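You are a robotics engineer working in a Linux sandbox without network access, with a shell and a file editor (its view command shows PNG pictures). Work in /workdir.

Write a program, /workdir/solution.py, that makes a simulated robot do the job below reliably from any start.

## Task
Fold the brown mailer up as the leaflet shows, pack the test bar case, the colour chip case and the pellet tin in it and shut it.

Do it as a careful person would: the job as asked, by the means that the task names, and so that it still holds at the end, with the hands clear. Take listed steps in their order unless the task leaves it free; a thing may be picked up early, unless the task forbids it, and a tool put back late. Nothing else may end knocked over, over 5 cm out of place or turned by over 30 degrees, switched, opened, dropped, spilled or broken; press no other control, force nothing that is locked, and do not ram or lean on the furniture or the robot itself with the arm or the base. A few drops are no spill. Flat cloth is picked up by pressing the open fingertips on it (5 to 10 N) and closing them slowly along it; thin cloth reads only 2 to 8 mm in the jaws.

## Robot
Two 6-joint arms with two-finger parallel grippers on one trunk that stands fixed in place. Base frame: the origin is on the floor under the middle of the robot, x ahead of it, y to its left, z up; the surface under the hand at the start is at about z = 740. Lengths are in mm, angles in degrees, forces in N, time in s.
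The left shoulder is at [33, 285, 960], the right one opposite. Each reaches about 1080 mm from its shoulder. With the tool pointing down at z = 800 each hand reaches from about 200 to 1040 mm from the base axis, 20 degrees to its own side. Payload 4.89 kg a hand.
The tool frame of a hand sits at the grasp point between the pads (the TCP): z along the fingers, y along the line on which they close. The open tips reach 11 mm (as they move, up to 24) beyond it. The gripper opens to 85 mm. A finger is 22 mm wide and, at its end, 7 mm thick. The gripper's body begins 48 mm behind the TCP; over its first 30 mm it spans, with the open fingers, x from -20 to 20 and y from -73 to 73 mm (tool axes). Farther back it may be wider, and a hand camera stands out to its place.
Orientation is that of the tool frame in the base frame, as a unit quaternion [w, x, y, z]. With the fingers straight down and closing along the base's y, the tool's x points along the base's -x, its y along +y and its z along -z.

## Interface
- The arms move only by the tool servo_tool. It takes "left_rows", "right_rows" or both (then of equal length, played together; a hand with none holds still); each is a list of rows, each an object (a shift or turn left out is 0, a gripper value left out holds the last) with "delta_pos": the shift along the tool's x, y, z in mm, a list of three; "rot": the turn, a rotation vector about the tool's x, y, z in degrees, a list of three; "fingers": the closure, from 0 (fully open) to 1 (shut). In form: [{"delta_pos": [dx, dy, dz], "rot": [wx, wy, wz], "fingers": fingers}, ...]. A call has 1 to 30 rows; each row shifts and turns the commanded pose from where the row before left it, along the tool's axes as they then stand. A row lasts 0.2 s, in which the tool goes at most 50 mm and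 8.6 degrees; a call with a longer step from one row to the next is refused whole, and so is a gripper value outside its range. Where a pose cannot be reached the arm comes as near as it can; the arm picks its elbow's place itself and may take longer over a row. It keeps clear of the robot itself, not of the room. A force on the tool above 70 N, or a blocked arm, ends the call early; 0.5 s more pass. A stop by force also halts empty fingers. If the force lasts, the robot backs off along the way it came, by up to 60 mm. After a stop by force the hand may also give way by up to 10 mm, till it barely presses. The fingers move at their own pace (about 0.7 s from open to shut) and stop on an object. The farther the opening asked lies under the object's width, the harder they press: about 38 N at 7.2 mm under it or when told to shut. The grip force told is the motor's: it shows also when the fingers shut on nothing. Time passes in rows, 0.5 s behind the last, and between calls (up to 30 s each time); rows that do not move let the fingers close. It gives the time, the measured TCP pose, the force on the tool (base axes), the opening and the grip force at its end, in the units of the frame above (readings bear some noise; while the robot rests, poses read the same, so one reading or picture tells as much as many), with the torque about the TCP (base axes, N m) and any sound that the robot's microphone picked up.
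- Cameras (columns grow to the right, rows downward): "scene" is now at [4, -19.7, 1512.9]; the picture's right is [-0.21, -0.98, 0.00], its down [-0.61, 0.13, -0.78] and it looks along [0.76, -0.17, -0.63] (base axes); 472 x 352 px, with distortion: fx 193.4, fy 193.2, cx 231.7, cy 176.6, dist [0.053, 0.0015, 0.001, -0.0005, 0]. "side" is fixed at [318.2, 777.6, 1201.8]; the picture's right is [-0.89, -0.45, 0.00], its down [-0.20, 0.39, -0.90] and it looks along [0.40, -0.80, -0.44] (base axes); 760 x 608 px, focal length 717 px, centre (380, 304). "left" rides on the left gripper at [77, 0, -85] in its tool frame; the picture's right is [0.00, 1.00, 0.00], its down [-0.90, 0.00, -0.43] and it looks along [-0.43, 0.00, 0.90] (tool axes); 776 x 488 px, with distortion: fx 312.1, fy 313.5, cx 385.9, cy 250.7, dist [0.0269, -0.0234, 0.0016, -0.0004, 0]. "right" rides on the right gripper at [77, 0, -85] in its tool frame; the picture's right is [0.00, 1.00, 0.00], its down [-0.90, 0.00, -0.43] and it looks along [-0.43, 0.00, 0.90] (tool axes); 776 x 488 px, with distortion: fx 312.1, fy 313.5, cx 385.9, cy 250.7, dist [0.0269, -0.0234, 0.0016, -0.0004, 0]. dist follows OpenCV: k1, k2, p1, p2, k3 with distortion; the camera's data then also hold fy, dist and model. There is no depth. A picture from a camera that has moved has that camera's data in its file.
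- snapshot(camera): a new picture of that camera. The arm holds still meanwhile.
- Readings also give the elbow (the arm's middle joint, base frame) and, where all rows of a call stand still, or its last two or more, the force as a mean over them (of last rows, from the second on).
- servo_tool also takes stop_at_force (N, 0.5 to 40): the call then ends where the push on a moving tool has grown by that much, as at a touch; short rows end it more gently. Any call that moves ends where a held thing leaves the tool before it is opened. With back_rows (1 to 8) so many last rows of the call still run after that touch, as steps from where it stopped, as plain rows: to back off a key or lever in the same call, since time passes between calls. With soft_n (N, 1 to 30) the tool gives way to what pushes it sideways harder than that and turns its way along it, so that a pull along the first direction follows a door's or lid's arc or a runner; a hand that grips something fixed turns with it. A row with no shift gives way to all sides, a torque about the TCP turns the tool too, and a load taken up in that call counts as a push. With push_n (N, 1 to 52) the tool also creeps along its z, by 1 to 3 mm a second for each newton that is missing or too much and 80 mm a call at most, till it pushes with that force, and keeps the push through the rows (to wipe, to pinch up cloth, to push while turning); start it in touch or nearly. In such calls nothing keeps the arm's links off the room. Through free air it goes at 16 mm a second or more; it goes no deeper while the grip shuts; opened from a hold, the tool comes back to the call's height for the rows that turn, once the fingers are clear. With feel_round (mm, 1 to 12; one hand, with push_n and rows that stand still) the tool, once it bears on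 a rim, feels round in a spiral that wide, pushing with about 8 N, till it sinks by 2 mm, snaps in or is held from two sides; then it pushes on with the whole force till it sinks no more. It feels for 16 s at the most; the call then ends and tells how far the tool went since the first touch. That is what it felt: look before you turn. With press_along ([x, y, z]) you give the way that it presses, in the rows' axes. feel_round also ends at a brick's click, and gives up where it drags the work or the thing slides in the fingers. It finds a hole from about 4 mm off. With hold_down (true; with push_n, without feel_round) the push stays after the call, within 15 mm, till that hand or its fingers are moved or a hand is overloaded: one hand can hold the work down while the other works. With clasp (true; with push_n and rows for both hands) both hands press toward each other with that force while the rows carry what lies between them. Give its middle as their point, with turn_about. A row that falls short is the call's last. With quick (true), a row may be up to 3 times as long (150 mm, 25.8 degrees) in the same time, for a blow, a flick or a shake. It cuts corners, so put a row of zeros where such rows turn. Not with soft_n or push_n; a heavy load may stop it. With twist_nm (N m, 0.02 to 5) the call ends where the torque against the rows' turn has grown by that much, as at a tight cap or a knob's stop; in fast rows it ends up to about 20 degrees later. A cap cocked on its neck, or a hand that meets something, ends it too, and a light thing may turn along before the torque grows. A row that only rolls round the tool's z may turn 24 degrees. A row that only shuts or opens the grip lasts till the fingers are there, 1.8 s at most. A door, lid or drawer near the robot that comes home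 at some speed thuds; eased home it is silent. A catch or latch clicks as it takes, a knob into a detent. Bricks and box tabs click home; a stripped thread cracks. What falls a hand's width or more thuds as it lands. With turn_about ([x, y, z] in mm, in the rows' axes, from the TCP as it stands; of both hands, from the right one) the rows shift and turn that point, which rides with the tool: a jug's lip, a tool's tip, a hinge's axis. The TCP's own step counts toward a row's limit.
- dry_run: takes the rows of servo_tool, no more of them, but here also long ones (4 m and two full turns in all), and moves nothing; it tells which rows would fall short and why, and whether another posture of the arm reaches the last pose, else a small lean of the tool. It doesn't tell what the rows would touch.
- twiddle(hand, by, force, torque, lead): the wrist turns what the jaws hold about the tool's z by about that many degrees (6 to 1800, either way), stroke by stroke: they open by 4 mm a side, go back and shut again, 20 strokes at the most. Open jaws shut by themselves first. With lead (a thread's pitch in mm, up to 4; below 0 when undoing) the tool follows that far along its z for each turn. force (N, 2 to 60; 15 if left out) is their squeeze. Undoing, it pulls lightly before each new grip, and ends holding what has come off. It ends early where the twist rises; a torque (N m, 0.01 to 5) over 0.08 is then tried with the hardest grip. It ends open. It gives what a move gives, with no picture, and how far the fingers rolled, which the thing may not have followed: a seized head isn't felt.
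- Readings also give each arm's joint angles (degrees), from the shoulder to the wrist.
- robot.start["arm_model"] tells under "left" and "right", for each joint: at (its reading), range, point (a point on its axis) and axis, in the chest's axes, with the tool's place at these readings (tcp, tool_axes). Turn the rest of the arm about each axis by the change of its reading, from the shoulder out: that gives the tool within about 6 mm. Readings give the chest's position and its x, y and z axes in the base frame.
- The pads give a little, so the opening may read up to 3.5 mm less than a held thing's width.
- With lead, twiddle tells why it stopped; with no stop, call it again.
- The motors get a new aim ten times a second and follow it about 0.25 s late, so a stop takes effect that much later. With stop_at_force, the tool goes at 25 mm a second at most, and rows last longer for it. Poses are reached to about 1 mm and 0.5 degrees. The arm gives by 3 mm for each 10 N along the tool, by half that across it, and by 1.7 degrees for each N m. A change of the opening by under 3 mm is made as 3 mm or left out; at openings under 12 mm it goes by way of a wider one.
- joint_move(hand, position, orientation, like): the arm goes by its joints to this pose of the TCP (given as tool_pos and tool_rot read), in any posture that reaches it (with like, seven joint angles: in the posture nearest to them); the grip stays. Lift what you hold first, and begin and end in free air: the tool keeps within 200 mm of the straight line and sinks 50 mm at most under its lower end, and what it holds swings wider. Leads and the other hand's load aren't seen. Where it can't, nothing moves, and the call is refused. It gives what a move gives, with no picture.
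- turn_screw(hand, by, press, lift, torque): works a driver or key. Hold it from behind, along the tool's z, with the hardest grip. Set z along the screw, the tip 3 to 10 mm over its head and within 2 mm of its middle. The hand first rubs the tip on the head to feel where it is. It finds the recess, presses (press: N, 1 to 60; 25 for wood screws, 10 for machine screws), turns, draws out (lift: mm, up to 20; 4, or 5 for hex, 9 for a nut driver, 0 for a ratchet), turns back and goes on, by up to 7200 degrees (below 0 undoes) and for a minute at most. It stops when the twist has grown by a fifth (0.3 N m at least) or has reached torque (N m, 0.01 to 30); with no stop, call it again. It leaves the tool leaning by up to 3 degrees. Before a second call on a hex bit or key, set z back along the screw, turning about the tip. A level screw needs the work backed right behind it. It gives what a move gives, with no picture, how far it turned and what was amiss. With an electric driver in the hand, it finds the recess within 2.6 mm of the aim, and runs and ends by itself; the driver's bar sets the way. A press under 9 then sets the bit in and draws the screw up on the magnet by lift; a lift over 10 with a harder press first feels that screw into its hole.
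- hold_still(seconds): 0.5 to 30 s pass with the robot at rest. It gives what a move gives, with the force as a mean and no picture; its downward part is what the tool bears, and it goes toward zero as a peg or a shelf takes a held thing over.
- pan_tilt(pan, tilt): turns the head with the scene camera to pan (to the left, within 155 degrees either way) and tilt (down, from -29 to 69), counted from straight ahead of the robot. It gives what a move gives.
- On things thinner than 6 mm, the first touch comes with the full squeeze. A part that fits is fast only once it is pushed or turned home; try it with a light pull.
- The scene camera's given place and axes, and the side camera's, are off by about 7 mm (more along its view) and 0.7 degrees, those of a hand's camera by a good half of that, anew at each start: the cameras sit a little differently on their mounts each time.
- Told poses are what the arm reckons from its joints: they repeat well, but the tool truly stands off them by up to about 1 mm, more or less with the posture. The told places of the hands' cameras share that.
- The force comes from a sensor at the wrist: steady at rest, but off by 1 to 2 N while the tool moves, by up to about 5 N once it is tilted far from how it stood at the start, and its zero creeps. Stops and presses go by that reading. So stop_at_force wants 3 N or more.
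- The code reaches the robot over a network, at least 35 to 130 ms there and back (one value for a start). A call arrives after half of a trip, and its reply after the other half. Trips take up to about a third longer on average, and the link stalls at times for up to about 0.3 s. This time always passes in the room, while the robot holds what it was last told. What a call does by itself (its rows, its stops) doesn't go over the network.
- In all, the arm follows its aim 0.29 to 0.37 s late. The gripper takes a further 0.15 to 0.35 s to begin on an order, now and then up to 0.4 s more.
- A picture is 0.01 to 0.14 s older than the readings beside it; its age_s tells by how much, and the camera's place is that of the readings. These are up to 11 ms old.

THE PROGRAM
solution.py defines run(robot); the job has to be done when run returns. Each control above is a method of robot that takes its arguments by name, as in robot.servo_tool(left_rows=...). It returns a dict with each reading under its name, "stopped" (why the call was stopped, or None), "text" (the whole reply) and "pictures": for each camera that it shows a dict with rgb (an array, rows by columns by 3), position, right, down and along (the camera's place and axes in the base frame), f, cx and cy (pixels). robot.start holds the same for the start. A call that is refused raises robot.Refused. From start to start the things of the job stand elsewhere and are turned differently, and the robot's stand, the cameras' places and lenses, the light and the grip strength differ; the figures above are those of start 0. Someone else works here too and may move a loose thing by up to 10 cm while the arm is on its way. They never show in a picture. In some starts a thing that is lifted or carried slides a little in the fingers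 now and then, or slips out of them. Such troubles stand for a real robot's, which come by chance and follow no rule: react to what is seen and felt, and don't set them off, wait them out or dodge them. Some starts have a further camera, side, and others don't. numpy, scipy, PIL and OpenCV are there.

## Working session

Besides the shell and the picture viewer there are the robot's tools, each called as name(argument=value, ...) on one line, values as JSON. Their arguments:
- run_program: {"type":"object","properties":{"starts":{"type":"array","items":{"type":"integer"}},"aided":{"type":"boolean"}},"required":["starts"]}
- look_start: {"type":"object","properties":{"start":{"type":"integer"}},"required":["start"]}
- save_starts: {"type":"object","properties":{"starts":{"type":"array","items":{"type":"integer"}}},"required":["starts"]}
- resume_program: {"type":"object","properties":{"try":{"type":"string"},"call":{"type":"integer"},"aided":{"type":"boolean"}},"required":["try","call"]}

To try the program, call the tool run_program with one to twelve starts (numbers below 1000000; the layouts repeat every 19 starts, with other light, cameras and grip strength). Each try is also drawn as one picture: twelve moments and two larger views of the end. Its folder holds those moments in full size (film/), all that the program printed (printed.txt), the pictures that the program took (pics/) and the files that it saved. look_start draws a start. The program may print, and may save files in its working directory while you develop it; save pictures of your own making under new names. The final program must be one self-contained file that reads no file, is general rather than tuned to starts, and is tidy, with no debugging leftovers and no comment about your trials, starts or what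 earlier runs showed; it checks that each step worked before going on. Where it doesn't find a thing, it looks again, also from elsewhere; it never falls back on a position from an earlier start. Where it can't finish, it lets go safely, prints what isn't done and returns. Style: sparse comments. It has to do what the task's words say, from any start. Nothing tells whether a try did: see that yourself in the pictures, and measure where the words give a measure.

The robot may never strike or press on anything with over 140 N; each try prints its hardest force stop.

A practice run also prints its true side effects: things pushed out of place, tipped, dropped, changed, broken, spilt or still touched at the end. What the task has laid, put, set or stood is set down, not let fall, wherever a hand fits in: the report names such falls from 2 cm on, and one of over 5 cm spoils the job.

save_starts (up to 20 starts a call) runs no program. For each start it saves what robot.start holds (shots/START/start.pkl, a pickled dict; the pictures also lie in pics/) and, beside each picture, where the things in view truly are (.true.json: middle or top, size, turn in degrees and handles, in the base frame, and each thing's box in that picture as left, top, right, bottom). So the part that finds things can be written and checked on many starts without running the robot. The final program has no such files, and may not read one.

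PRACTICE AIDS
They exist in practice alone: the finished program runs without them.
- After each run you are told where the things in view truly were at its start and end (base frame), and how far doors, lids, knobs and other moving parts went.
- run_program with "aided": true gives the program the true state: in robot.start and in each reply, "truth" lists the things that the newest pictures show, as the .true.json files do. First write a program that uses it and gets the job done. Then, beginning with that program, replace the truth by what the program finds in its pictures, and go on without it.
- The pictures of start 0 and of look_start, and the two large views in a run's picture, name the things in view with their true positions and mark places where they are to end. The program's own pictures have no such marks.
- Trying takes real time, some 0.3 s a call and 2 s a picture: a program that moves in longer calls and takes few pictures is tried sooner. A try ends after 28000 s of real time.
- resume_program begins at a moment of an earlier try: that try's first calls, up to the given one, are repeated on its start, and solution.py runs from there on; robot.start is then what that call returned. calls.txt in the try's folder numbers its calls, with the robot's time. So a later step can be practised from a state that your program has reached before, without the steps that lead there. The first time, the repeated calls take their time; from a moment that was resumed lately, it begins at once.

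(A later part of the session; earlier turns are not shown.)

```bash
cd /workdir && sed -n 1,420p dev/job.py
```

```text
ARM_BASES = {-1: vec(60, 420), 1: vec(60, -420)}
ENDS = {BAR: -1, CHIPS: 1}
LOW = 24
VIEWS = (230, 0), (240, 1), (140, -1)
# Places on small panels, where a fingertip has the best hold for sliding the blank.
PRESS_SPOTS = [(name, vec(side * u, v, 0)) for side in SIDES for name, u, v in (
    ('base', 200, 0), ('front', 120, -87), ('back', 120, 87),
    ('back', 113, 186), ('back', 50, 258), ('front', 55, -90))]


def chain(hinge, lengths, angles):
    """End of a row of panels, as (distance out, height), and its slope."""
    slopes = np.cumsum(angles)
    return vec(hinge, CARD / 2) + sum(n * vec(*cs(s)) for n, s in zip(lengths, slopes)), slopes[-1]


def lid_end(angle, bend):
    """Where the tuck is when the back wall stands at an angle and the lid gives by so much."""
    bend *= min(1, angle / 15)
    return chain(56.5, (63.1, 109.4, 21), (angle, bend, bend * 0.15))


def under_lid(angle, u=64):
    """Way point with one finger of the right hand behind the tuck."""
    (v, z), slope = lid_end(angle, 8)
    c, s = cs(slope)
    behind = 1.3 + 11 * s
    return pad(vec(u, v + behind * s, z - behind * c - 12 * np.clip((130 - slope) / 40, 0, 1)), lean(X, 55), X)


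def home(side):
    return tip((side * 270, -50, 210), upright(), 40)


def ears(end):
    return [f'{hand} {end} ear' for hand in HANDS]


class Bench:
    """Looking, holding the mailer down and retrying. Places are (right, toward the lid, up) from the mailer's floor."""

    def __init__(self, robot):
        self.arms, self.eyes = Arms(robot), Eyes(robot)
        self.holder, self.up, self.way_out = None, Z, []
        self.worked, self.load, self.straight = (), None, False
        self.edge, self.places, self.bias, self.table_view = None, {}, np.zeros(3), None

    @property
    def state(self):
        return self.eyes.state

    def middle(self):
        return middle_of(self.state)

    def set_frame(self):
        """While the blank still lies askew or far off, the frame stands square to the robot instead."""
        x, y, z, yaw = (self.state[k] for k in ('x', 'y', 'z', 'yaw'))
        if not self.straight and (abs(wrap(yaw + 90)) > 12 or x > 730):
            x, y, yaw = min(self.middle()[0] - MIDDLE[1], 700), self.middle()[1], -90
        self.arms.set_frame((x, y, z), yaw)

    def local(self, place):
        return self.arms.axes.T @ (place - self.arms.origin)

    def go(self, side, *way, **options):
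        return self.arms.move({hand_of(side): list(way)}, **options)

    def free_sides(self):
        return [side for side in SIDES if not self.holder or side != self.holder[0]]

    def go_home(self, *sides):
        self.arms.move({hand_of(side): [home(side)] for side in sides}, rest=1)
        self.arms.sync(*map(hand_of, sides))

    def views(self, out, camera):
        ways = {}
        for side in self.free_sides():
            way = ways[hand_of(side)] = [watch(vec(side * out, -20, 360), (0, 40, 30), unit((side * camera, -0.2, 0)))]
            if self.arms.at(hand_of(side))[0][2] < 200:
                way.insert(0, home(side))
        self.arms.move(ways, rest=2)
        self.arms.sync(*ways)
        return [self.eyes.take(hand) for hand in ways]

    def look(self, expected=None):
        """Measures the mailer, from other places too if need be; expected guesses the creases worked since."""
        expected = expected or {crease: self.state[crease] for crease in self.worked}
        if not any(self.eyes.track(self.views(*view), expected) for view in VIEWS[:1 if self.holder else None]):
            raise Trouble('the mailer was not made out')
        self.set_frame()

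    def overview(self):
        """A picture from the head, with both hands out of its way."""
        self.let_go()
        R = self.arms.axes.T @ upright(-X)
        aside = {side: (self.local(vec(450, -side * 410, 1110)), R, OPEN) for side in SIDES}
        self.arms.move({hand_of(side): [home(side)] * bool(self.edge) + [aside[side]] for side in SIDES}, rest=1)
        return self.eyes.take('scene')

    def hold(self, side, spot, R, force, gap=0, drag=(0, 0, 0)):
        """Pins the mailer down with one hand, then looks at it with the other."""
        arms, hand = self.arms, hand_of(side)
        if self.holder == (side, spot) and arms.force(hand)[2] > force / 2:
            return
        self.let_go()
        z, self.up = spot[2], vec(0, R[1, 2] / R[2, 2], 1)
        high = spot + (125 - z) * self.up
        self.way_out = [tip(high + side * 12 * X, R, gap), tip((side * 215, high[1] - 20, 175), R, gap)]
        self.go(side, home(side), *reversed(self.way_out), tip(spot + (85 - z) * self.up, R, gap))
        self.holder = side, spot
        touched = arms.feel(hand, (z - 73) * self.up, 6, 5) if z < 20 else False
        if touched or not arms.feel(hand, -30 * self.up, 4, 2) or abs(arms.fingertip(hand)[2] - z) > 9:
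            raise Trouble('the holding hand did not meet the card where it should')
        arms.press(hand, force, drag)
        self.look()

    def let_go(self):
        if self.holder:
            side, hand = self.holder[0], hand_of(self.holder[0])
            self.holder = None
            self.arms.shift(hand, (115 - self.arms.fingertip(hand)[2]) * self.up, step=20, rest=2)
            self.arms.sync(hand)
            self.go(side, *self.way_out, home(side))

    def withdraw(self):
        """Takes the hands out from wherever they are."""
        arms = self.arms
        for side in self.free_sides():
            hand = hand_of(side)
            arms.sync(hand)
            if arms.fingertip(hand)[2] < 190:
                with suppress(Trouble):
                    arms.shift(hand, -70 * arms.at(hand)[1][:, 2], step=10, rest=2)
                arms.sync(hand)
                with suppress(Trouble):
                    arms.shift(hand, max(0, 250 - arms.fingertip(hand)[2]) * Z, step=20)
            self.go_home(side)
        self.let_go()

    def achieve(self, what, act, *arguments, tries=5):
        """Repeats a step until its own check says that it worked; tells whether it ever did."""
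        self.worked = ()
        for attempt in range(tries):
            try:
                if attempt and self.edge:
                    self.withdraw()
                    self.look()
                if act(*arguments, attempt):
                    return True
                print(f'{what}: not yet done')
            except Trouble as trouble:
                print(f'{what}: {trouble}')
        return False


class Handling(Bench):
    """Finds the things on the table, makes room and lays the blank straight."""

    def survey(self, attempt):
        arms, state = self.arms, self.state
        arms.call('pan_tilt', pan=(0, 10, -10)[attempt % 3], tilt=45)
        picture = self.overview()
        rough = find_blank(picture, state)
        if not rough:
            raise Trouble('the mailer was not seen')
        self.eyes.state = rough
        self.set_frame()
        self.go_home(*SIDES)
        p, R = self.local(self.middle()), lean(-Y, 10)
        self.go(1, tip(p + 150 * Z, R), tip(p + 25 * Z, R))
        if not arms.feel('right', -50 * Z):
            raise Trouble('the table was not felt')
        rough['z'] += arms.fingertip('right')[2] - CARD - 2
        arms.shift('right', 150 * Z)
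        self.set_frame()
        self.eyes.calibrate([picture for view in VIEWS for picture in self.views(*view)])
        self.set_frame()
        seen, _ = fit([picture], rough, {'x': 20, 'y': 20, 'yaw': 10}, (4, 2))
        self.bias = np.clip(vec(self.state['x'] - seen['x'], self.state['y'] - seen['y'], 0), -25, 25)
        self.edge = find_edge(picture, self.state) + self.bias[0]
        self.table_view = picture
        self.note_spots(picture)
        self.views(*VIEWS[0])
        return True

    def note_spots(self, picture):
        spots = find_spots(picture, self.state, grid((self.edge + 240, 0), 225, 590, 4, self.state['z']))
        self.places.update({name: place + self.bias * (picture.camera == 'scene') for name, place in spots.items()})

    def side_for(self, place):
        return 1 if self.local(place)[0] > 0 else -1

    def close_look(self, name, side, place, size):
        picture = self.eyes.take(hand_of(side))
        return find_thing(picture, self.state, name, grid(place, size, size, 0.9, self.state['z']))

    def guesses(self, name):
        if name in self.places:
            yield self.places[name]
        self.note_spots(self.overview())
        if name in self.places:
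            yield self.places[name]
        yield self.middle()
        for y in (-330, 330, -520, 520):
            for ahead in (130, 340):
                yield vec(self.edge + ahead, y, self.state['z'])

    def seek(self, name):
        """Looks for a thing where it was last seen, then elsewhere; leaves a hand above it."""
        self.let_go()
        for place in self.guesses(name):
            for _ in range(3):
                side, target = self.side_for(place), self.local(place)
                if side * self.arms.at(hand_of(-side))[0][0] > -200:
                    self.go_home(-side)
                eye = self.local(vec(min(place[0] - 20, 730), place[1], place[2] + 368))
                self.go(side, watch(eye, target), rest=2)
                thing = self.close_look(name, side, place, 180)
                if not thing:
                    break
                near, place = np.linalg.norm(thing.place - place) < 60, thing.place
                if near:
                    self.places[name] = place
                    return thing
        raise Trouble(f'the {name} was not found')

    def inside(self, place):
        u, v, _ = self.local(place)
        return abs(u) < 90 and abs(v) < 56

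    def pick(self, name, thing):
        """Grips a thing across its width and lifts it a little; gives the hand's side and its pose at the grip."""
        arms, width = self.arms, SIZES[name][1]
        side = self.side_for(thing.place)
        hand, gap, camera, tilt = hand_of(side), width + 26, -Y, 0
        if thing.yaw is not None:
            # Leaning toward its camera keeps the back of the hand off the open lid.
            camera, tilt = arms.axes.T @ vec(*cs(thing.yaw), 0), 10
            camera *= -1 if camera[1] > 0 else 1
        back = arms.axes.T @ vec(*ARM_BASES[side] - thing.place[:2], 0)
        stretch = np.linalg.norm(back)
        R = lean(back, min((stretch - 885) / 4, 20), camera) if stretch > 890 else lean(camera, tilt, camera)

        def above(height, gap=gap, nearer=0):
            dip = max(abs(R[2]) @ (11, gap / 2, 0) - 3, 0)
            return tip(self.local(thing.place) + (height + dip) * Z + nearer * unit(back), R, gap)
        self.go(side, above(260, gap, max(stretch - 830, 0)), above(85), rest=2)
        again = self.close_look(name, side, thing.place, 120)
        if not again or np.linalg.norm(again.place - thing.place) > 10:
            raise Trouble(f'the {name} has been moved')
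        self.go(side, above(30))
        if self.go(side, above(5), step=4, stop_at_force=6):
            raise Trouble(f'a finger met something beside the {name}')
        self.go(side, (above(5, width)[0], R, width - 8), rest=5)
        if abs(arms.gap(hand) - width + 1) > 4.5:
            self.go(side, above(9), rest=4)
            raise Trouble(f'the {name} was not gripped squarely')
        self.load, (p, R) = (name, side, []), arms.at(hand)
        self.carry((p + LOW * Z, R))
        return side, p, R

    def withdraw(self):
        """First puts back what a hand still holds, by the way that it came."""
        if self.load:
            name, side, trail = self.load
            self.arms.wait(0.5)
            if abs(self.arms.gap(hand_of(side)) - SIZES[name][1]) < 6:
                self.arms.sync(hand_of(side))
                self.carry(*trail[::-1])
                self.set_down(side, LOW, 10)
            self.load = None
        super().withdraw()

    def carry(self, *way):
        name, side, trail = self.load
        for p, R in way:
            self.go(side, (p, R, None), step=20, laden=True)
            trail.append((p, R))
            if self.arms.gap(hand_of(side)) < SIZES[name][1] - 6:
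                raise Trouble(f'the {name} slipped out')

    def set_down(self, side, depth, spread):
        """Lowers what the hand holds until it stands, and lets go."""
        arms, hand = self.arms, hand_of(side)
        arms.feel(hand, -(depth + 6) * Z, 3, 2, laden=True)
        self.load = None
        arms.shift(hand, 0 * Z, arms.gap(hand) + spread, rest=4)
        arms.shift(hand, 40 * Z, step=10)

    def route(self, x):
        """Places and turns of the blank's middle on its way to lying straight with its floor at x."""
        start, yaw = self.middle(), self.state['yaw']
        goal = vec(x + MIDDLE[1], 0, start[2])
        steps = max(2, int(np.linalg.norm(goal - start) / 15))
        return ([(place, yaw) for place in np.linspace(start, goal, steps)]
                + [(goal, yaw + turn) for turn in span(0, wrap(-90 - yaw), 4)])

    def stations(self):
        """Where the floor has to lie to raise the front wall off the table, and where the lid is within reach."""
        far = max(545, (self.edge or 0) + 147)
        return far, min(far, 630)

    def room(self, place):
        """How far a place is from all that the blank will cover."""
        far, near = self.stations()
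        poses = self.route(far) + [(vec(near + MIDDLE[1], 0, place[2]), -90)]
        outline = np.concatenate([marks[:, :2] for marks in MARKS.values()]) - MIDDLE[:2]
        return min(np.linalg.norm(outline - ((place - middle) @ rot(Z, yaw))[:2], axis=1).min()
                   for middle, yaw in poses)

    def in_the_way(self, name, place, margin):
        stretch = np.linalg.norm(place[:2] - ARM_BASES[self.side_for(place)])
        return self.room(place) < np.hypot(*SIZES[name][:2]) / 2 + margin or stretch > 930 - margin

    def parking(self, name, place):
        side, view = self.side_for(place), self.table_view
        spots = grid((self.edge + 210, -side * 400), 131, 121, 20, place[2]).reshape(-1, 3)
        for spot in sorted(spots, key=lambda spot: np.linalg.norm(spot - place)):
            patch = grid(spot - self.bias, 70, 70, 10, spot[2])
            empty = sample(view.table, view.project(patch, self.state)) > 0.5
            empty |= np.linalg.norm(patch - place, axis=-1) < 70
            apart = all(np.linalg.norm(spot - other) > 140 for key, other in self.places.items() if key != name)
            if apart and empty.mean() > 0.9 and not self.in_the_way(name, spot, 90):
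                return spot
        raise Trouble(f'no free place for the {name}')

    def put_aside(self, name, attempt):
        thing = self.seek(name)
        if self.in_the_way(name, thing.place, 75):
            shift = self.local(self.parking(name, thing.place)) - self.local(thing.place)
            side, p, R = self.pick(name, thing)
            self.carry((p + shift + LOW * Z, R))
            self.set_down(side, LOW, 16)
            self.arms.shift(hand_of(side), 150 * Z)
            self.places[name] = thing.place + self.arms.axes @ shift
            thing = self.seek(name)
        return not self.in_the_way(name, thing.place, 75)

    def slide(self, x):
        """Slides the blank along its route as far as one hold of two fingertips allows."""
        route = self.route(x)[:16]
        spots = [spot for name, spot in PRESS_SPOTS if abs(self.state[name]) < 5]
        tracks = [np.array([middle + rot(Z, yaw) @ (spot - MIDDLE) for middle, yaw in route]) for spot in spots]

        def merit(pair):
            good = pair[0][:, 1] - pair[1][:, 1] > 190
            for side, track in zip(SIDES, pair):
                good &= track[:, 0] > max(self.edge + 30, 410)
                good &= np.linalg.norm(track[:, :2] - ARM_BASES[side], axis=1) < 875
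            apart = np.linalg.norm(pair[0][0] - pair[1][0])
            return int(np.cumprod(good).sum()) * (apart > 290), apart
        pair = max(((a, b) for a in tracks for b in tracks), key=merit)
        count = merit(pair)[0]
        if count < 2:
            raise Trouble('no hold for sliding the mailer')

        def ways(steps, height):
            return {hand_of(side): [tip(self.local(track[i]) + height * Z, lean(side * X, 8)) for i in steps]
                    for side, track in zip(SIDES, pair)}
        self.arms.move(ways([0], 160))
        self.arms.move(ways([0], 14))
        self.arms.move(ways([0], -2), step=4, rest=1)
        self.arms.move(ways(range(count), -2), step=8, rest=1)
        self.arms.move(ways([count - 1], 14), step=5)
        self.arms.move(ways([count - 1], 220))
        # The fingertips creep on the card, so it follows them only in part.
        self.eyes.state = laid(self.state, *(0.25 * a + 0.75 * b for a, b in zip(route[0], route[count - 1])))
        self.set_frame()
        self.look()

    def lay_straight(self, x, attempt):
        self.let_go()
        if not attempt:
            self.look()
        for _ in range(12):
            if abs(self.state['x'] - x) < 7 and abs(self.state['y']) < 25 and abs(wrap(self.state['yaw'] + 90)) < 3:
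                self.straight = True
                self.set_frame()
                return True
            self.slide(x)


class Folding(Handling):
    """The steps of the leaflet. Card springs back, so each crease is bent well past its angle and held there."""

    def floor_at(self, side, p, R, out):
        """Lowers one fingertip onto the table at p; gives its height there."""
        hand = hand_of(side)
        self.go(side, pad(p + 50 * Z, R, out), pad(p + 6 * Z, R, out))
        if not self.arms.feel(hand, -12 * Z):
            raise Trouble('the table was not felt')
        height = (self.arms.at(hand)[0] - pad(p, R, out)[0])[2] - 0.4
        if height > 3.5:
            raise Trouble('the finger came down on something')
        return height

    def preload(self, side, at, out, force):
        """Pushes on the card's edge until friction will lift it; gives the depth that it took."""
        hand = hand_of(side)
        self.go(side, at(-6), step=2, rest=2)
        zero, depth = self.arms.force(hand), 1.0
        for _ in range(6):
            self.go(side, at(depth), step=2, rest=2)
            missing = force - (self.arms.force(hand) - zero) @ out
            if missing < 0.15 * force:
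                return depth
            depth += min(missing / 3, 3.5)
        raise Trouble('the edge of the card was not felt')

    def get_under(self, side, *way):
        if self.go(side, *way, step=4, stop_at_force=7):
            raise Trouble('the finger did not get under the card')

    def front_wall(self, attempt):
        self.hold(-1, (15, 34, CARD), lean(-X, 33, -X), 50, drag=-3 * Y)
        self.worked = ['front', *ears('front')]
        R, z0 = lean(-Y, 6, X), 0
```

```bash
cd /workdir && sed -n 420,800p dev/job.py
```

```text
        def at(depth, angle=0, u=25, behind=0):
            c, s = cs(angle)
            return pad(vec(u, -56.5 - (63 - depth) * c - behind * s, z0 + (63 - depth) * s - behind * c), R, -Y)
        self.go(1, home(1), pad(vec(200, -128, 150), R, -Y))
        if self.state['front'] < 15:
            z0 = self.floor_at(1, vec(25, -128, 0), R, -Y)
            depth = self.preload(1, at, -Y, 15 + 2 * attempt)
            self.go(1, *(at(depth, a) for a in span(2, 36, 2)), rest=4)
            self.go(1, *(at(depth * a / 36, a) for a in span(33, 18, 3)), at(-3, 16), at(-12, 16))
        else:
            self.go(1, at(-40, 30, 50))
        R = lean(-Y, 35, X)
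        self.go(1, at(-12, 5, 50), step=10)
        self.get_under(1, at(9, 7, 50))
        self.go(1, *(at(11, a, 50, 2) for a in span(10, 163, 6)))
        self.arms.wait(8)
        self.go(1, *(at(11, a, 50, 2) for a in span(155, 75, 8)), at(-20, 75, 50, 2))
        self.look({'front': 90, **dict.fromkeys(ears('front'), -30)})
        return self.state['front'] > 80

    def hold_floor(self, side):
        self.hold(side, (side * 31, 0, CARD), lean((side * 0.6, -0.8, 0), 13, (side * 0.5, -1, 0)), 45)

    def hold_flap(self):
        self.hold(-1, (-178, 0, CARD), lean(-X, 30, -X), 50, OPEN)

    def push_lid(self, top, back_to):
        """Gets a finger behind the tuck and swings the back wall up by it."""
        low = max(self.state['back'] - 11, 6)
        p, R, gap = under_lid(low, 170)
        self.go(1, home(1), (p + 90 * Z, R, gap), under_lid(low, 110))
        self.get_under(1, under_lid(low))
        self.go(1, *(under_lid(a) for a in span(low, top, 6)), step=20)
        self.arms.wait(3)
        self.go(1, *(under_lid(a) for a in span(top - 6, back_to, 7)), under_lid(back_to, 170))

    def lift_lid(self, attempt):
        """Starts at a wing's far edge, where the push points at the holding hand and does not turn the blank."""
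        self.hold_floor(-1)
        self.worked = ['back', 'lid']
        out = unit((0.33, 0.95, 0))
        R = lean(out, 6, np.cross(out, Z))

        def edge(depth, angle=0):
            (v, z), _ = chain(56.5, (63.1, 97.5 - depth), (angle, min(0.75 * angle, 11)))
            return pad(vec(104, v, z0 + z - CARD / 2), R, out)
        if self.state['back'] < 9:
            self.go(1, home(1), pad(vec(160, 230, 150), R, out))
            z0 = self.floor_at(1, vec(106, 226, 0), R, out)
            depth = self.preload(1, edge, out, 9.5 + attempt / 2)
            self.go(1, *(edge(depth - min(a / 20, 1), a) for a in span(1, 48, 3.5)), step=12, rest=10)
            self.go(1, *(edge((depth - 1) * a / 48, a) for a in span(44, 22, 4)), edge(-15, 20), step=12)
            self.arms.shift('right', vec(90, 0, 70))
            self.look({'back': 14, 'lid': 0})
        if self.state['back'] >= 9:
            self.push_lid(78, 26)
            self.look({'back': 38, 'lid': 0})
        return self.state['back'] > 28

    def back_wall(self, attempt):
        self.hold_flap()
        self.worked = ['back', 'lid', *ears('back')]

        def wall(angle):
            c, s = cs(angle)
            normal, late = vec(0, s, -c), np.clip((angle - 95) / 45, 0, 1)
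            R = lean(vec(*cs(35 + 20 * late), 0), 65 - 32 * late, vec(*cs(20 * late - 55), 0))
            off = 1.3 + abs(normal @ R) @ (11, 5, 0)
            return tip(vec(72 - 10 * late, 56.5 + 50 * c, 1.3 + 50 * s) + normal * off, R)
        if self.state['back'] < 58:
            self.push_lid(134, 58)
        else:
            self.go(1, home(1))
        p, R, _ = wall(50)
        self.go(1, *((p + d, R, 0) for d in ((170, 40, 90), (110, 30, 10), (30, 20, 0))))
        self.go(1, *(wall(a) for a in [*span(55, 150, 6), *span(152, 161, 2)]), step=20)
        self.arms.wait(9)
        self.go(1, *(wall(a) for a in span(150, 70, 8)), (p + (110, 0, 20), R, 0), (p + (200, 0, 100), R, 0))
        self.look({'back': 87, 'lid': 0, **dict.fromkeys(ears('back'), -30)})
        return self.state['back'] > 78

    def fold_ears(self, side, attempt):
        names = [f'{hand_of(side)} {end} ear' for end in ('front', 'back')]
        self.hold_floor(-side)
        self.worked = names
        R = lean(side * X, 50)

        def at(end, angle, out=0, up=0):
            c, s = cs(angle)
            off = 1.3 + 4.5 * abs(s) + 10 * abs(c)
            return tip((side * (95 + 37 * c + off * s + out), end * (58 - 37 * s + off * c), 15 + up), R)
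        self.go(side, home(side))
        for end, name in zip((-1, 1), names):
            if self.state[name] < 70:
                way = [tip((side * u, end * v, z), R) for u, v, z in ((205, 135, 80), (128, 135, 15), (128, 80, 15))]
                self.go(side, *way, *(at(end, a) for a in span(0, 149, 10)))
                self.arms.wait(6)
                self.go(side, *(at(end, a) for a in span(135, 85, 12)), at(end, 85, 40, 20), at(end, 85, 110, 70))
        self.look(dict.fromkeys(names, 87))
        return min(self.state[name] for name in names) > 65

    def side_panels(self, side):
        return [f'{hand_of(side)} {name}' for name in ('wall', 'top', 'inner')]

    def side_wall(self, side, attempt):
        self.hold_floor(-side)
        self.worked = names = self.side_panels(side)
        out, R = side * X, lean(side * X, 40)

        def edge(depth, slope=0):
            (r, z), _ = chain(161.3, (6.9, 61.8 - depth), (slope / 2, slope / 2))
            tilt, roll = 4 + max(slope - 12, 0) / 2, np.clip(2.5 * (slope - 2), 0, 22)
            R = rot(np.cross(Z, out), tilt) @ rot(out, roll) @ upright()
            return pad(vec(side * r, 0, z - CARD / 2 + z0), R, out)

        def under(angle, length=46):
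            p, slope = chain(98.3, (63, 6.9, length), (angle, min(8, angle), min(15 + angle, 32)))
            c, s = cs(slope)
            return pad(vec(side * (p[0] + 2 * s), 0, p[1] - 2 * c), R, out)
        self.go(side, home(side))
        if sum(self.state[name] for name in names) < 15:
            z0 = self.floor_at(side, vec(side * 238, 0, 0), lean(out, 4), out)
            depth = self.preload(side, edge, out, 8 + attempt)
            self.go(side, *(edge(depth, slope) for slope in span(2, 55, 3)), rest=3)
            p, lifted, gap = edge(depth, 55)
            self.go(side, (p + 25 * out, lifted, gap), (p + 70 * out + 10 * Z, lifted, gap), step=10)
        self.go(side, pad(vec(side * 255, 0, 40), R, out), pad(vec(side * 240, 0, 7), R, out))
        self.get_under(side, pad(vec(side * 221, 0, 7), R, out), under(1))
        self.go(side, *(under(a) for a in span(4, 92, 7)), step=20, rest=10)
        self.go(side, *(under(a) for a in span(85, 25, 8)), under(20, 100))
        self.look(dict(zip(names, (48, 4, 26))))
        return self.state[names[0]] > 30

    def inner_wall(self, side, attempt):
        self.hold_floor(-side)
        self.worked = names = self.side_panels(side)
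        arms, hand, out = self.arms, hand_of(side), side * X

        def at(p, tilt, gap):
            return pad(vec(side * p[0], -14, p[1]), lean(out, tilt), -out, gap)

        def rising(angle, length):
            p, slope = chain(98.3, (63, 6.9, length), (angle, 4, 28))
            c, s = cs(slope)
            return at(p + 9 * vec(s, -c), np.interp(angle, (25, 90), (50, 28)), 20)

        def rolling(slope):
            top = np.clip(slope - 35, 0, 92)
            p, _ = chain(98.3, (63, 6.9, np.interp(slope, (118, 150), (10, 46))), (90, top, slope - top))
            p = p + (1.3 + 7 * np.clip((65 - slope) / 50, 0, 1)) * vec(*cs(slope))
            tilt = min(25, (180 - slope) * 0.45)
            return at(p, tilt, max((101 - p[0]) / cs(tilt)[0], np.interp(slope, (140, 160), (30, 0))))

        def righting(angle):
            c, s = cs(angle)
            p = vec(side * (98.3 + 50 * c + 1.5 * s), -14, 1.3 + 50 * s - 1.5 * c)
            return pad(p, lean(out, np.interp(angle, (25, 90), (50, 25))), out, np.interp(angle, (45, 90), (70, 40)))
        self.go(side, home(side))
        if self.state[names[1]] + self.state[names[2]] < 100:
            arms.clicks, slope = 0, 40
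            self.go(side, rising(20, 110), rising(20, 70), rising(25, 40))
            self.go(side, *(rising(a, np.interp(a, (25, 80), (40, 10))) for a in span(30, 90, 7)), step=15, rest=2)
        else:
            # A wall that is rolled but not locked may have sprung outward.
            (p, R, gap), slope = righting(25), 120
            self.go(side, (p + 70 * out + 30 * Z, R, gap), *(righting(a) for a in span(25, 90, 7)), step=15, rest=2)
        self.go(side, *(rolling(a) for a in span(slope, 150, 6)), step=5, rest=2)
        # The tabs drag on the floor from here on, so the finger slides up the wall as it pushes.
        self.go(side, *(at((u, z), tilt, 101 - u) for u, z, tilt in (
            (73, 22, 9), (77, 23, 6), (81, 24.5, 4), (85, 26, 2), (88, 27, 1), (90, 28, 0))), step=1.5, rest=2)
        p, R, _ = at((90.1, 28), 0, 11)
        self.go(side, (p, R, 1), rest=7)
        self.go(side, (p - 13 * Z, R, 1), step=2, rest=4)
        self.go(side, (p - 8 * Z, R, 34), rest=3)
        arms.shift(hand, 85 * Z)
        for v, z, tilt in ((0, 54, 8), (-28, 51, 0), (28, 53, 19)):
            if v == 0 or arms.clicks < 2:
                R = lean(-Y, tilt)
                self.go(side, *(tip((side * 94.5, v, height), R) for height in (110, 76)))
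                self.go(side, tip((side * 94.5, v, z), R), step=3, rest=4)
                arms.shift(hand, 55 * Z)
        self.go(side, tip((side * 150, -20, 150), upright()))
        self.look(dict.fromkeys(names, 90))
        return arms.clicks >= 2 and self.rolled(names)

    def rolled(self, names):
        return self.state[names[0]] > 80 and sum(self.state[name] for name in names) > 245

    def lean_back(self, attempt):
        """Nudges the lid back if it leans over the box, into the way of the hands and the side walls."""
        def top(back):
            return vec(0, *chain(56.5, (63.1, 150), (back, self.state['lid']))[0])
        if top(self.state['back'])[1] < 52:
            if self.rolled(self.side_panels(1)):
                self.hold_wall(1)
            else:
                self.hold_flap()
            self.worked, side = ['back', 'lid'], -self.holder[0]
            backs = span(self.state['back'] + 8, 84 - 5 * attempt, 2)
            way = [tip(top(back) + (side * u, -12, 0), lean(side * X, 60))
                   for back, u in [(backs[0], 180), *((b, 60) for b in backs)]]
            self.go(side, home(side), *way, rest=10)
            self.go(side, *reversed(way))
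            self.look()
        return top(self.state['back'])[1] >= 52

    def footprint(self, name):
        """Finds a thing; gives its middle and half its extent across and along the mailer."""
        thing, (length, width, _) = self.seek(name), SIZES[name]
        c, s = abs(vec(*cs(thing.yaw - self.state['yaw']))) if name != TIN else (0, 1)
        return self.local(thing.place), vec(length * c + width * s, length * s + width * c) / 2

    def put_in(self, name, thing, spot):
        arms, (side, p, held) = self.arms, self.pick(name, thing)
        # Only on the diagonal do the fingers find room round the tin.
        turn = rot(Z, -side * 45 * (name == TIN) - np.degrees(np.arctan2(-held[1, 1], -held[0, 1])))
        R, goal = turn @ held, spot + turn @ (p - self.local(thing.place))
        beside = vec(side * 200, -25, p[2])
        self.carry((beside + LOW * Z, R), (beside + 85 * Z, R), (goal + 82 * Z, R))
        self.go(side, (goal + 9 * Z, R, None), step=5, stop_at_force=5, laden=True)
        if arms.at(hand_of(side))[0][2] > goal[2] + 11:
            raise Trouble(f'the {name} met something on its way down')
        self.set_down(side, 9, 7)
        self.places[name] = arms.origin + arms.axes @ (spot * (1, 1, 0))
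        self.go(side, (goal + 72 * Z, R, None), (goal + (0, -50, 250), R, None))

    def drag(self, name, side, goal):
        """Draws a thing that lies in the mailer to a goal, with a fingertip on its top."""
        start, R, top = self.local(self.places[name]), lean((-side, -1, 0), 15), vec(-side * 2, 0, 48)
        self.go(side, *(tip(start + top + d, R) for d in ((0, -50, 190), 45 * Z, 0 * Z)), step=25)
        if not self.arms.feel(hand_of(side), -36 * Z, 5, 2):
            raise Trouble(f'the {name} was not felt')
        self.arms.shift(hand_of(side), goal - start - Z, step=2, rest=2)
        self.go(side, *(tip(goal + top + d, R) for d in (0 * Z, 45 * Z, (0, -50, 190))), step=15)

    def pack(self, name, attempt):
        """The cases go in near the middle and are pushed to the ends; the tin goes between them."""
        self.let_go()
        if not attempt:
            self.look()
        thing, width, end = self.seek(name), SIZES[name][1], ENDS.get(name, 0)
        spot = vec(end * 20, 3, 0) if end else vec((-3, -6, 0)[attempt % 3], 0, 0)

        def astray():
            u = self.local(self.places[name])[0]
            return end * u < 10 if end else abs(u + 3) > 13
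        if not self.inside(thing.place):
            self.put_in(name, thing, spot + CARD * Z)
        elif astray():
            self.drag(name, self.side_for(thing.place), spot)
            self.seek(name)
        if end and not astray():
            self.go_home(-end)
            R, start, stop = lean(-Y, 10), -width / 2, 85 + attempt - width - 12.5
            self.go(end, *(tip((end * start, v, z), R) for v, z in ((-50, 250), (3, 75), (3, 42))), rest=3)
            self.go(end, *(tip((end * u, 3, z), R) for u, z in ((start, 8), (stop, 8), (stop - 15, 10))), step=6)
            self.go(end, *(tip((end * (stop - 15), v, z), R) for v, z in ((3, 75), (-50, 250))))
        middle, half = self.footprint(name)
        return self.inside(self.places[name]) and (end * middle[0] - half[0] > 80 - width if end else not astray())

    def draw_in(self, name, attempt):
        """Draws a case toward the tin, from under where the wings and the tuck come down."""
        end = ENDS[name]
        self.seek(name)
        self.go_home(*SIDES)
        self.hold_wall(-end)
        self.drag(name, end, vec(end * (75 - SIZES[name][1] / 2), 3, 0))
        middle, half = self.footprint(name)
        return (abs(middle[:2] - (0, 3)) + half < (81, 55)).all()

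    def hold_wall(self, side):
        self.hold(side, (side * 102, -15, 63), lean(side * X, 25, side * X), 40)

    def bend_tuck(self, attempt):
        self.hold_wall(-1)
        self.worked = ['tuck', 'lid']

        def at(roll, gap=17, u=62):
            R = lean(X, 72, -X) @ rot(Z, -roll)
            across = R[:, 1] * np.sign(R[:, 1] @ vec(0, *cs(roll)))
            edge = vec(u, 59.5 - 9 * max(0, -cs(roll)[0]), 162 + (u - 62) * 0.32)
            return tip(edge + 11 * R[:, 0] + across * (gap / 2 if gap < 20 else 0), R, gap)
        self.go(1, home(1), at(0, 70, 220), at(0, 70))
        self.go(1, at(0, 40), at(10), at(20), step=3, rest=3)
        self.go(1, *(at(a) for a in span(25, 98, 6)))
        self.arms.wait(6)
        self.go(1, *(at(a) for a in span(92, 60, 8)), at(60, 40), rest=3)
        self.go(1, at(60, 40, 220))
        self.look({'tuck': 52, 'lid': 0})
        return self.state['tuck'] > 35

    def bend_wing(self, side, attempt):
        name = hand_of(side) + ' wing'
        self.hold_wall(-side)
        self.worked = [name]
        R = lean(side * X, 65)

        def at(angle, out=0, up=0):
            c, s = cs(angle)
            off = 1.3 + 4.5 * abs(s) + 10 * abs(c)
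            return tip((side * (87 + 35 * c + off * s + out), 60 - 35 * s + off * c, 104 + up), R)
        self.go(side, home(side), at(-35, 90, 20), at(-35), *(at(a) for a in span(-20, 150, 10)))
        self.arms.wait(6)
        self.go(side, *(at(a) for a in span(140, 85, 12)), at(85, 110, 30))
        self.look({name: 89})
        return self.state[name] > 78

    def shut(self, attempt):
        self.hold_wall(-1)
        self.worked = ['lid', 'tuck']
        arms = self.arms

        def at(lid, tuck, away=0):
            (c, s), (ct, st) = cs(lid), cs(lid + tuck)
            off = 1.3 + away + 6 * np.clip((110 - lid - tuck) / 50, 0, 1)
            p = vec(0, 57 - 109.4 * s - 39 * st + off * ct, 64.4 + 109.4 * c + 39 * ct + off * st)
            return pad(p, lean(-Y, 25, X), -Y, 50)
        lid, tuck = self.state['lid'], self.state['tuck']
        self.go(1, home(1), rest=3)
        zero = arms.force('right')[2]
        if lid < 62:
            p, R, gap = at(lid, tuck, 25)
            self.go(1, (p + (200, -30, 30), R, gap), (p + 30 * Z, R, gap), (p, R, gap))
            # Angles of the lid and the tuck, bent so far that the tuck passes behind the front wall.
            way = [(0, 55), (10, 70), (20, 84), (30, 96), (38, 105),
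                   (44, 112), (50, 116), (55, 118), (60, 118), (64, 116)]
            self.go(1, at(lid, tuck), *(at(*w) for w in way if w[0] > lid), step=6, rest=2)
        else:
            self.go(1, *(pad(vec(0, -3, z), lean(-Y, 14, X), Y, 50) for z in (190, 130)))
        for v, z, tilt in ((-3, 84, 14), (-8, 76, 5), (-12, 68, 0), (-15, 59, -4)):
            self.go(1, pad(vec(0, v, z), lean(-Y, tilt, X), Y, 50), step=3, turn=4, rest=2)
            if arms.force('right')[2] - zero > 16:
                raise Trouble('the lid met something')
        arms.wait(10)
        arms.shift('right', 60 * Z, step=5)
        self.let_go()
        self.look({'lid': 90, 'tuck': 89})
        return self.state['lid'] > 85


def steps(job):
    yield 'find the mailer', job.survey
    for name in sorted(SIZES, key=lambda name: -abs(job.places.get(name, Z)[1])):
        yield f'make room beside the {name}', job.put_aside, name
    far, near = job.stations()
    yield 'lay the mailer straight', job.lay_straight, far
    yield 'raise the front wall', job.front_wall
    if near < far:
        yield 'draw the mailer nearer', job.lay_straight, near
    yield 'lift the lid off the table', job.lift_lid
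    yield 'raise the back wall', job.back_wall
    yield 'lean the lid back from the floor', job.lean_back
    for side in (1, -1):
        yield f'fold the {hand_of(side)} ears in', job.fold_ears, side
    for side in (-1, 1):
        yield f'raise the {hand_of(side)} wall', job.side_wall, side
    for side in (1, -1):
        yield f'lock the {hand_of(side)} inner wall', job.inner_wall, side
        yield f'lean the lid back from the {hand_of(side)} wall', job.lean_back
    for name in SIZES:
        yield f'pack the {name}', job.pack, name
    for name in ENDS:
        yield f'draw the {name} in', job.draw_in, name
    yield 'bend the left wing', job.bend_wing, -1
    yield 'bend the tuck', job.bend_tuck
    yield 'bend the right wing', job.bend_wing, 1
    yield 'shut the lid', job.shut


def run(robot):
    job = Folding(robot)
    plan = steps(job)
    for what, *step in plan:
        if not job.achieve(what, *step):
            print('Not done:', '; '.join([what, *(later[0] for later in plan)]))
            with suppress(Trouble):
                job.withdraw()
            return
    print('The mailer is folded, packed and shut.')
```

```bash
cd /workdir && cat dev/dbg.py; echo ------; cat dev/w_exp1.py; echo -----; cat dev/w_lock.py; echo ----; cat dev/w_drop.py; echo ----; cat dev/w_d1.py; echo; echo ----; cat dev/w_sync2.py dev/w_straight.py; cat tmp/p3.py
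```

```text
import time, pickle
np.set_printoptions(precision=1, suppress=True, linewidth=220)
_log=open('log.txt','w'); _print=print
def print(*a): _print(*a,file=_log,flush=True)
TH={}; SPY=[None]
class Spy:
    def __init__(s,r,n=0): s.r=r; s.start=r.start; s.Refused=r.Refused; s.n=n; s.last=r.start; SPY[0]=s; s.t=r.start.get('time',0)
    def __getattr__(s,k):
        def f(**kw):
            o=getattr(s.r,k)(**kw); s.n+=1; s.last=o; s.t=o.get('time',s.t)
            if k=='snapshot': TH.update({t['name'].replace('brown mailer ',''):{**t,'n':s.n} for t in o.get('truth',[])})
            if o.get('stopped') and 'as much as was asked' not in o['stopped']: print('  !! STOP',s.n,o['stopped'][:110])
            if o.get('heard'): print('  SOUND',s.n,o['heard'])
            if k!='snapshot' and 'left_ft_force' in o:
                print('   c',s.n,k[:5],f"t={s.t:.0f}",*(f"{h[0]}:{JOB[0].arms.local((vec(*o[h+'_tool_pos']),np.eye(3)))[0]} F={JOB[0].arms.axes.T@vec(*o[h+'_ft_force'])} o={o[h+'_opening']}" for h in HANDS if h+'_rows' in kw or k!='servo_tool'),'touch' if o.get('stopped') else '',
                      *(f"{TN[n]}={t['now']:.0f}" for n,t in ((t['name'].replace('brown mailer ',''),t) for t in o.get('truth',[])) if n in TN and TN[n] in JOB[0].worked))
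            return o
        return f
JOB=[None]
TN={'front wall':'front','back wall':'back','lid':'lid','tuck flap':'tuck'}
for h in HANDS: TN.update({f'{h} front ear':f'{h} front ear',f'{h} back ear':f'{h} back ear',f'{h} outer wall':f'{h} wall',f'{h} wall top':f'{h} top',f'{h} inner wall':f'{h} inner',f'{h} lid wing':f'{h} wing'})
def ab(n): return ''.join(w[0] for w in n.split()).upper()+('g' if 'wing' in n else '') if ' ' in n else n
def report(tag,st,share,keys):
    m=TH.get('brown mailer'); tr={TN[n]:t['now'] for n,t in TH.items() if n in TN and t['n']>SPY[0].n-2}
    o=f"  {tag} #{SPY[0].n} q={share:.2f} at={vec(st['x'],st['y'],st['yaw'])}"
    if m and m['n']>SPY[0].n-2: o+=f" err={vec(st['x']-m['centre'][0],st['y']-m['centre'][1],wrap(st['yaw']-m['yaw']))}"
    o+=' '+' '.join(f"{ab(k)}={st[k]:.0f}"+(f"/{tr[k]:.0f}" if k in tr else '') for k in PANELS if k in keys or abs(st[k]-tr.get(k,st[k]))>4)
    print(o)
def hook(cls,name,after):
    old=getattr(cls,name)
    def f(s,*a,**k):
        r=old(s,*a,**k); after(s,r,*a); return r
    setattr(cls,name,f)
def _tracked(s,r,P,e):
    report('look' if r else 'LOST',s.state,max(SHARES),e); SHARES.clear(); LOOKS.append((SPY[0].n,[p.camera for p in P],e,dict(s.state),{n:t for n,t in TH.items() if t['n']>SPY[0].n-2},dict(s.whites))); pickle.dump(LOOKS,open('looks.pkl','wb'))
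LOOKS=[]; SHARES=[]
_fit=fit
def fit(P,st,spreads,*a):
    r=_fit(P,st,spreads,*a)
    if not a: SHARES.append(r[1])
    return r
hook(Eyes,'track',_tracked)
hook(Eyes,'calibrate',lambda s,r,P:(report('cal',s.state,1,()),print('  z',s.state['z'],*(vec(*(s.state[k] for k in MOUNTS[h])) for h in HANDS))))
def _thing(s,r,name,*a):
    t=TH.get(name)
    print('  see',SPY[0].n,name[:4],r and (s.local(r.place)[:2],np.True_),r and t and ((r.place-t['centre'])[:2],r.yaw is not None and round(wrap(r.yaw-t['yaw'],180),1),t['centre'][2],t['tilt']))
hook(Handling,'close_look',_thing)
hook(Handling,'note_spots',lambda s,r,p:print('  spots edge',round(s.edge),{k[:4]:((v-TH[k]['centre'])[:2] if k in TH else v[:2]) for k,v in s.places.items()}))
_achieve=Bench.achieve
SKIP=[None]
def achieve(s,what,*a,**k):
    if SKIP[0] and SKIP[0]!=what: return True
    SKIP[0]=None
    print('STEP',what,'call',SPY[0].n,f't={SPY[0].t:.0f}')
    d={k:v for k,v in vars(s).items() if k not in('arms','eyes','table_view')}
    SAVED[what]=pickle.dumps((SPY[0].n,d,s.eyes.state,s.eyes.whites,s.arms.aim,s.arms.origin,s.arms.axes)); pickle.dump(SAVED,open('saved.pkl','wb'))
    if what==globals().get('UNTIL'): raise SystemExit
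    return _achieve(s,what,*a,**k)
SAVED={}
Bench.achieve=achieve
_init=Bench.__init__
def init(s,robot):
    _init(s,robot); JOB[0]=s
    if 'RESUME' in globals():
        n,d,s.eyes.state,s.eyes.whites,s.arms.aim,s.arms.origin,s.arms.axes=pickle.loads(RESUME[1]); vars(s).update(d); SKIP[0]=RESUME[0]; SPY[0].n=n
Bench.__init__=init
_run=run
def run(robot):
    t=time.time()
    try: _run(Spy(robot))
    except SystemExit: pass
    print('END',f't={SPY[0].t:.0f} real={time.time()-t:.0f}')
------
def exp(self,side,attempt):
    arms,hand,out=self.arms,hand_of(side),side*X
    def at(p,tilt,gap): return pad(vec(side*p[0],-14,p[1]),lean(out,tilt),-out,gap)
    old=self.go; stage=[0]
    class Done(Exception): pass
    def go(s,*way,**o):
        if len(way)==1 and way[0][2]==1: raise Done
        return old(s,*way,**o)
    self.go=go
    try: _iw(self,side,attempt)
    except Done: pass
    self.go=old
    p,R,_=at((90.1,28),0,11)
    def G(tag,dz,gap,yaw=0,rest=4,step=2,turn=1.5):
        self.go(side,(p+dz*Z,rot(Z,yaw)@R,gap),step=step,turn=turn,rest=rest); tab(tag,side)
    tab('swept',side)
    def reset():
        G(' pinch',0,1); G(' up',4,1,rest=1); G(' open',4,34); G('RESET',0,34,rest=1)
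    G('pinch',0,1); G('open13',0,13)
    for k in range(2):
        reset(); G('a hard',0,1); G('a open',0,20)
        reset(); G('b 7',0,7); G('b down',-4,7); G('b open',0,20)
        reset(); G('c 13',0,13)
        for y in (4,7,10,13,10,7,4,0): G(f'c yaw{y}',0,13,y,rest=1)
    raise SystemExit
_iw=Folding.inner_wall; Folding.inner_wall=exp
-----
_i2=Bench.__init__
def init2(s,robot):
    _i2(s,robot); s.straight=True
Bench.__init__=init2
def tab(tag,side):
    o=SPY[0].last; T={t['name'].replace('brown mailer ',''):t.get('now') for t in o.get('truth',[])}; h=hand_of(side)
    a=[T.get(f'{h} {k}') for k in ('outer wall','wall top','inner wall')]; a[0]=a[0] or 89.9
    J=JOB[0]
    if None in a: print('T',tag,'hidden',J.arms.force(h),J.arms.gap(h)); return
    print('T',tag,a,'sum',round(a[1]+a[2],1),'tab',chain(98.3,(63,6.9,63.8),a)[0].round(2).tolist(),'tip',J.arms.fingertip(h),'F',J.arms.force(h),'o',J.arms.gap(h),o.get(h+'_gripper_force'),o.get('heard') or '')
----
_i2=Bench.__init__
def init2(s,robot):
    _i2(s,robot); s.straight=True
Bench.__init__=init2
_carry=Handling.carry
def carry(s,*way):
    name,side,_=s.load
    if len(way)==3 and name in DROPS:
        u=DROPS.pop(name); (a,R),(b,_)=way[1:]; k=(side*u-a[0])/(b[0]-a[0])
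        _carry(s,way[0],way[1],(a+k*(b-a),R)); s.arms.shift(hand_of(side),0*Z,SIZES[name][1]+9,rest=4); s.arms.shift(hand_of(side),0*Z,SIZES[name][1]-8,rest=4)
        raise Trouble('FORCED DROP')
    _carry(s,*way)
Handling.carry=carry
----
DROPS={CHIPS:55,TIN:35}

----
_i2=Bench.__init__
def init2(s,robot):
    _i2(s,robot); s.holder=None; s.straight=True; s.arms.sync(*HANDS)
Bench.__init__=init2
_i2=Bench.__init__
def _init2(s,r): _i2(s,r); s.straight=True
Bench.__init__=_init2
import glob,re,sys
for d in sorted(sum((glob.glob(a) for a in sys.argv[1:]),[])):
    T=open(d+'/log.txt').read()
    for side in ('right','left'):
        if f'STEP lock the {side}' not in T: continue
        L=T.split(f'STEP lock the {side}')[1].split('STEP')[0].split('not yet')[0].split('\n')
        S=[l for l in L if f'{side} inner=' in l and f'{side} top=' in l and l.startswith('   c')]
        g=lambda l,k:float(re.search(f'{side} {k}=(-?[\\d.]+)',l)[1])
        S=[l for l in S if g(l,'top')>60 and g(l,'inner')>80]
        k=[i for i,l in enumerate(S) if 33<float(re.search(r'o=([\d.]+)',l)[1])<35.5 and i>1]
        if not k: continue
        k=k[0]
        print(d[5:],side[0],' | '.join(f"{re.search(r':\[(.*?)\]',l)[1].split()[0]} F={','.join(re.search(r'F=\[(.*?)\]',l)[1].split())} o={re.search(r'o=([\d.]+)',l)[1]} {g(l,'top'):.0f}/{g(l,'top')+g(l,'inner'):.0f}" for l in S[k-2:k]),f"| {g(S[k],'top'):.0f}/{g(S[k],'top')+g(S[k],'inner'):.0f}",sum(l.count('click') for l in L))
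```

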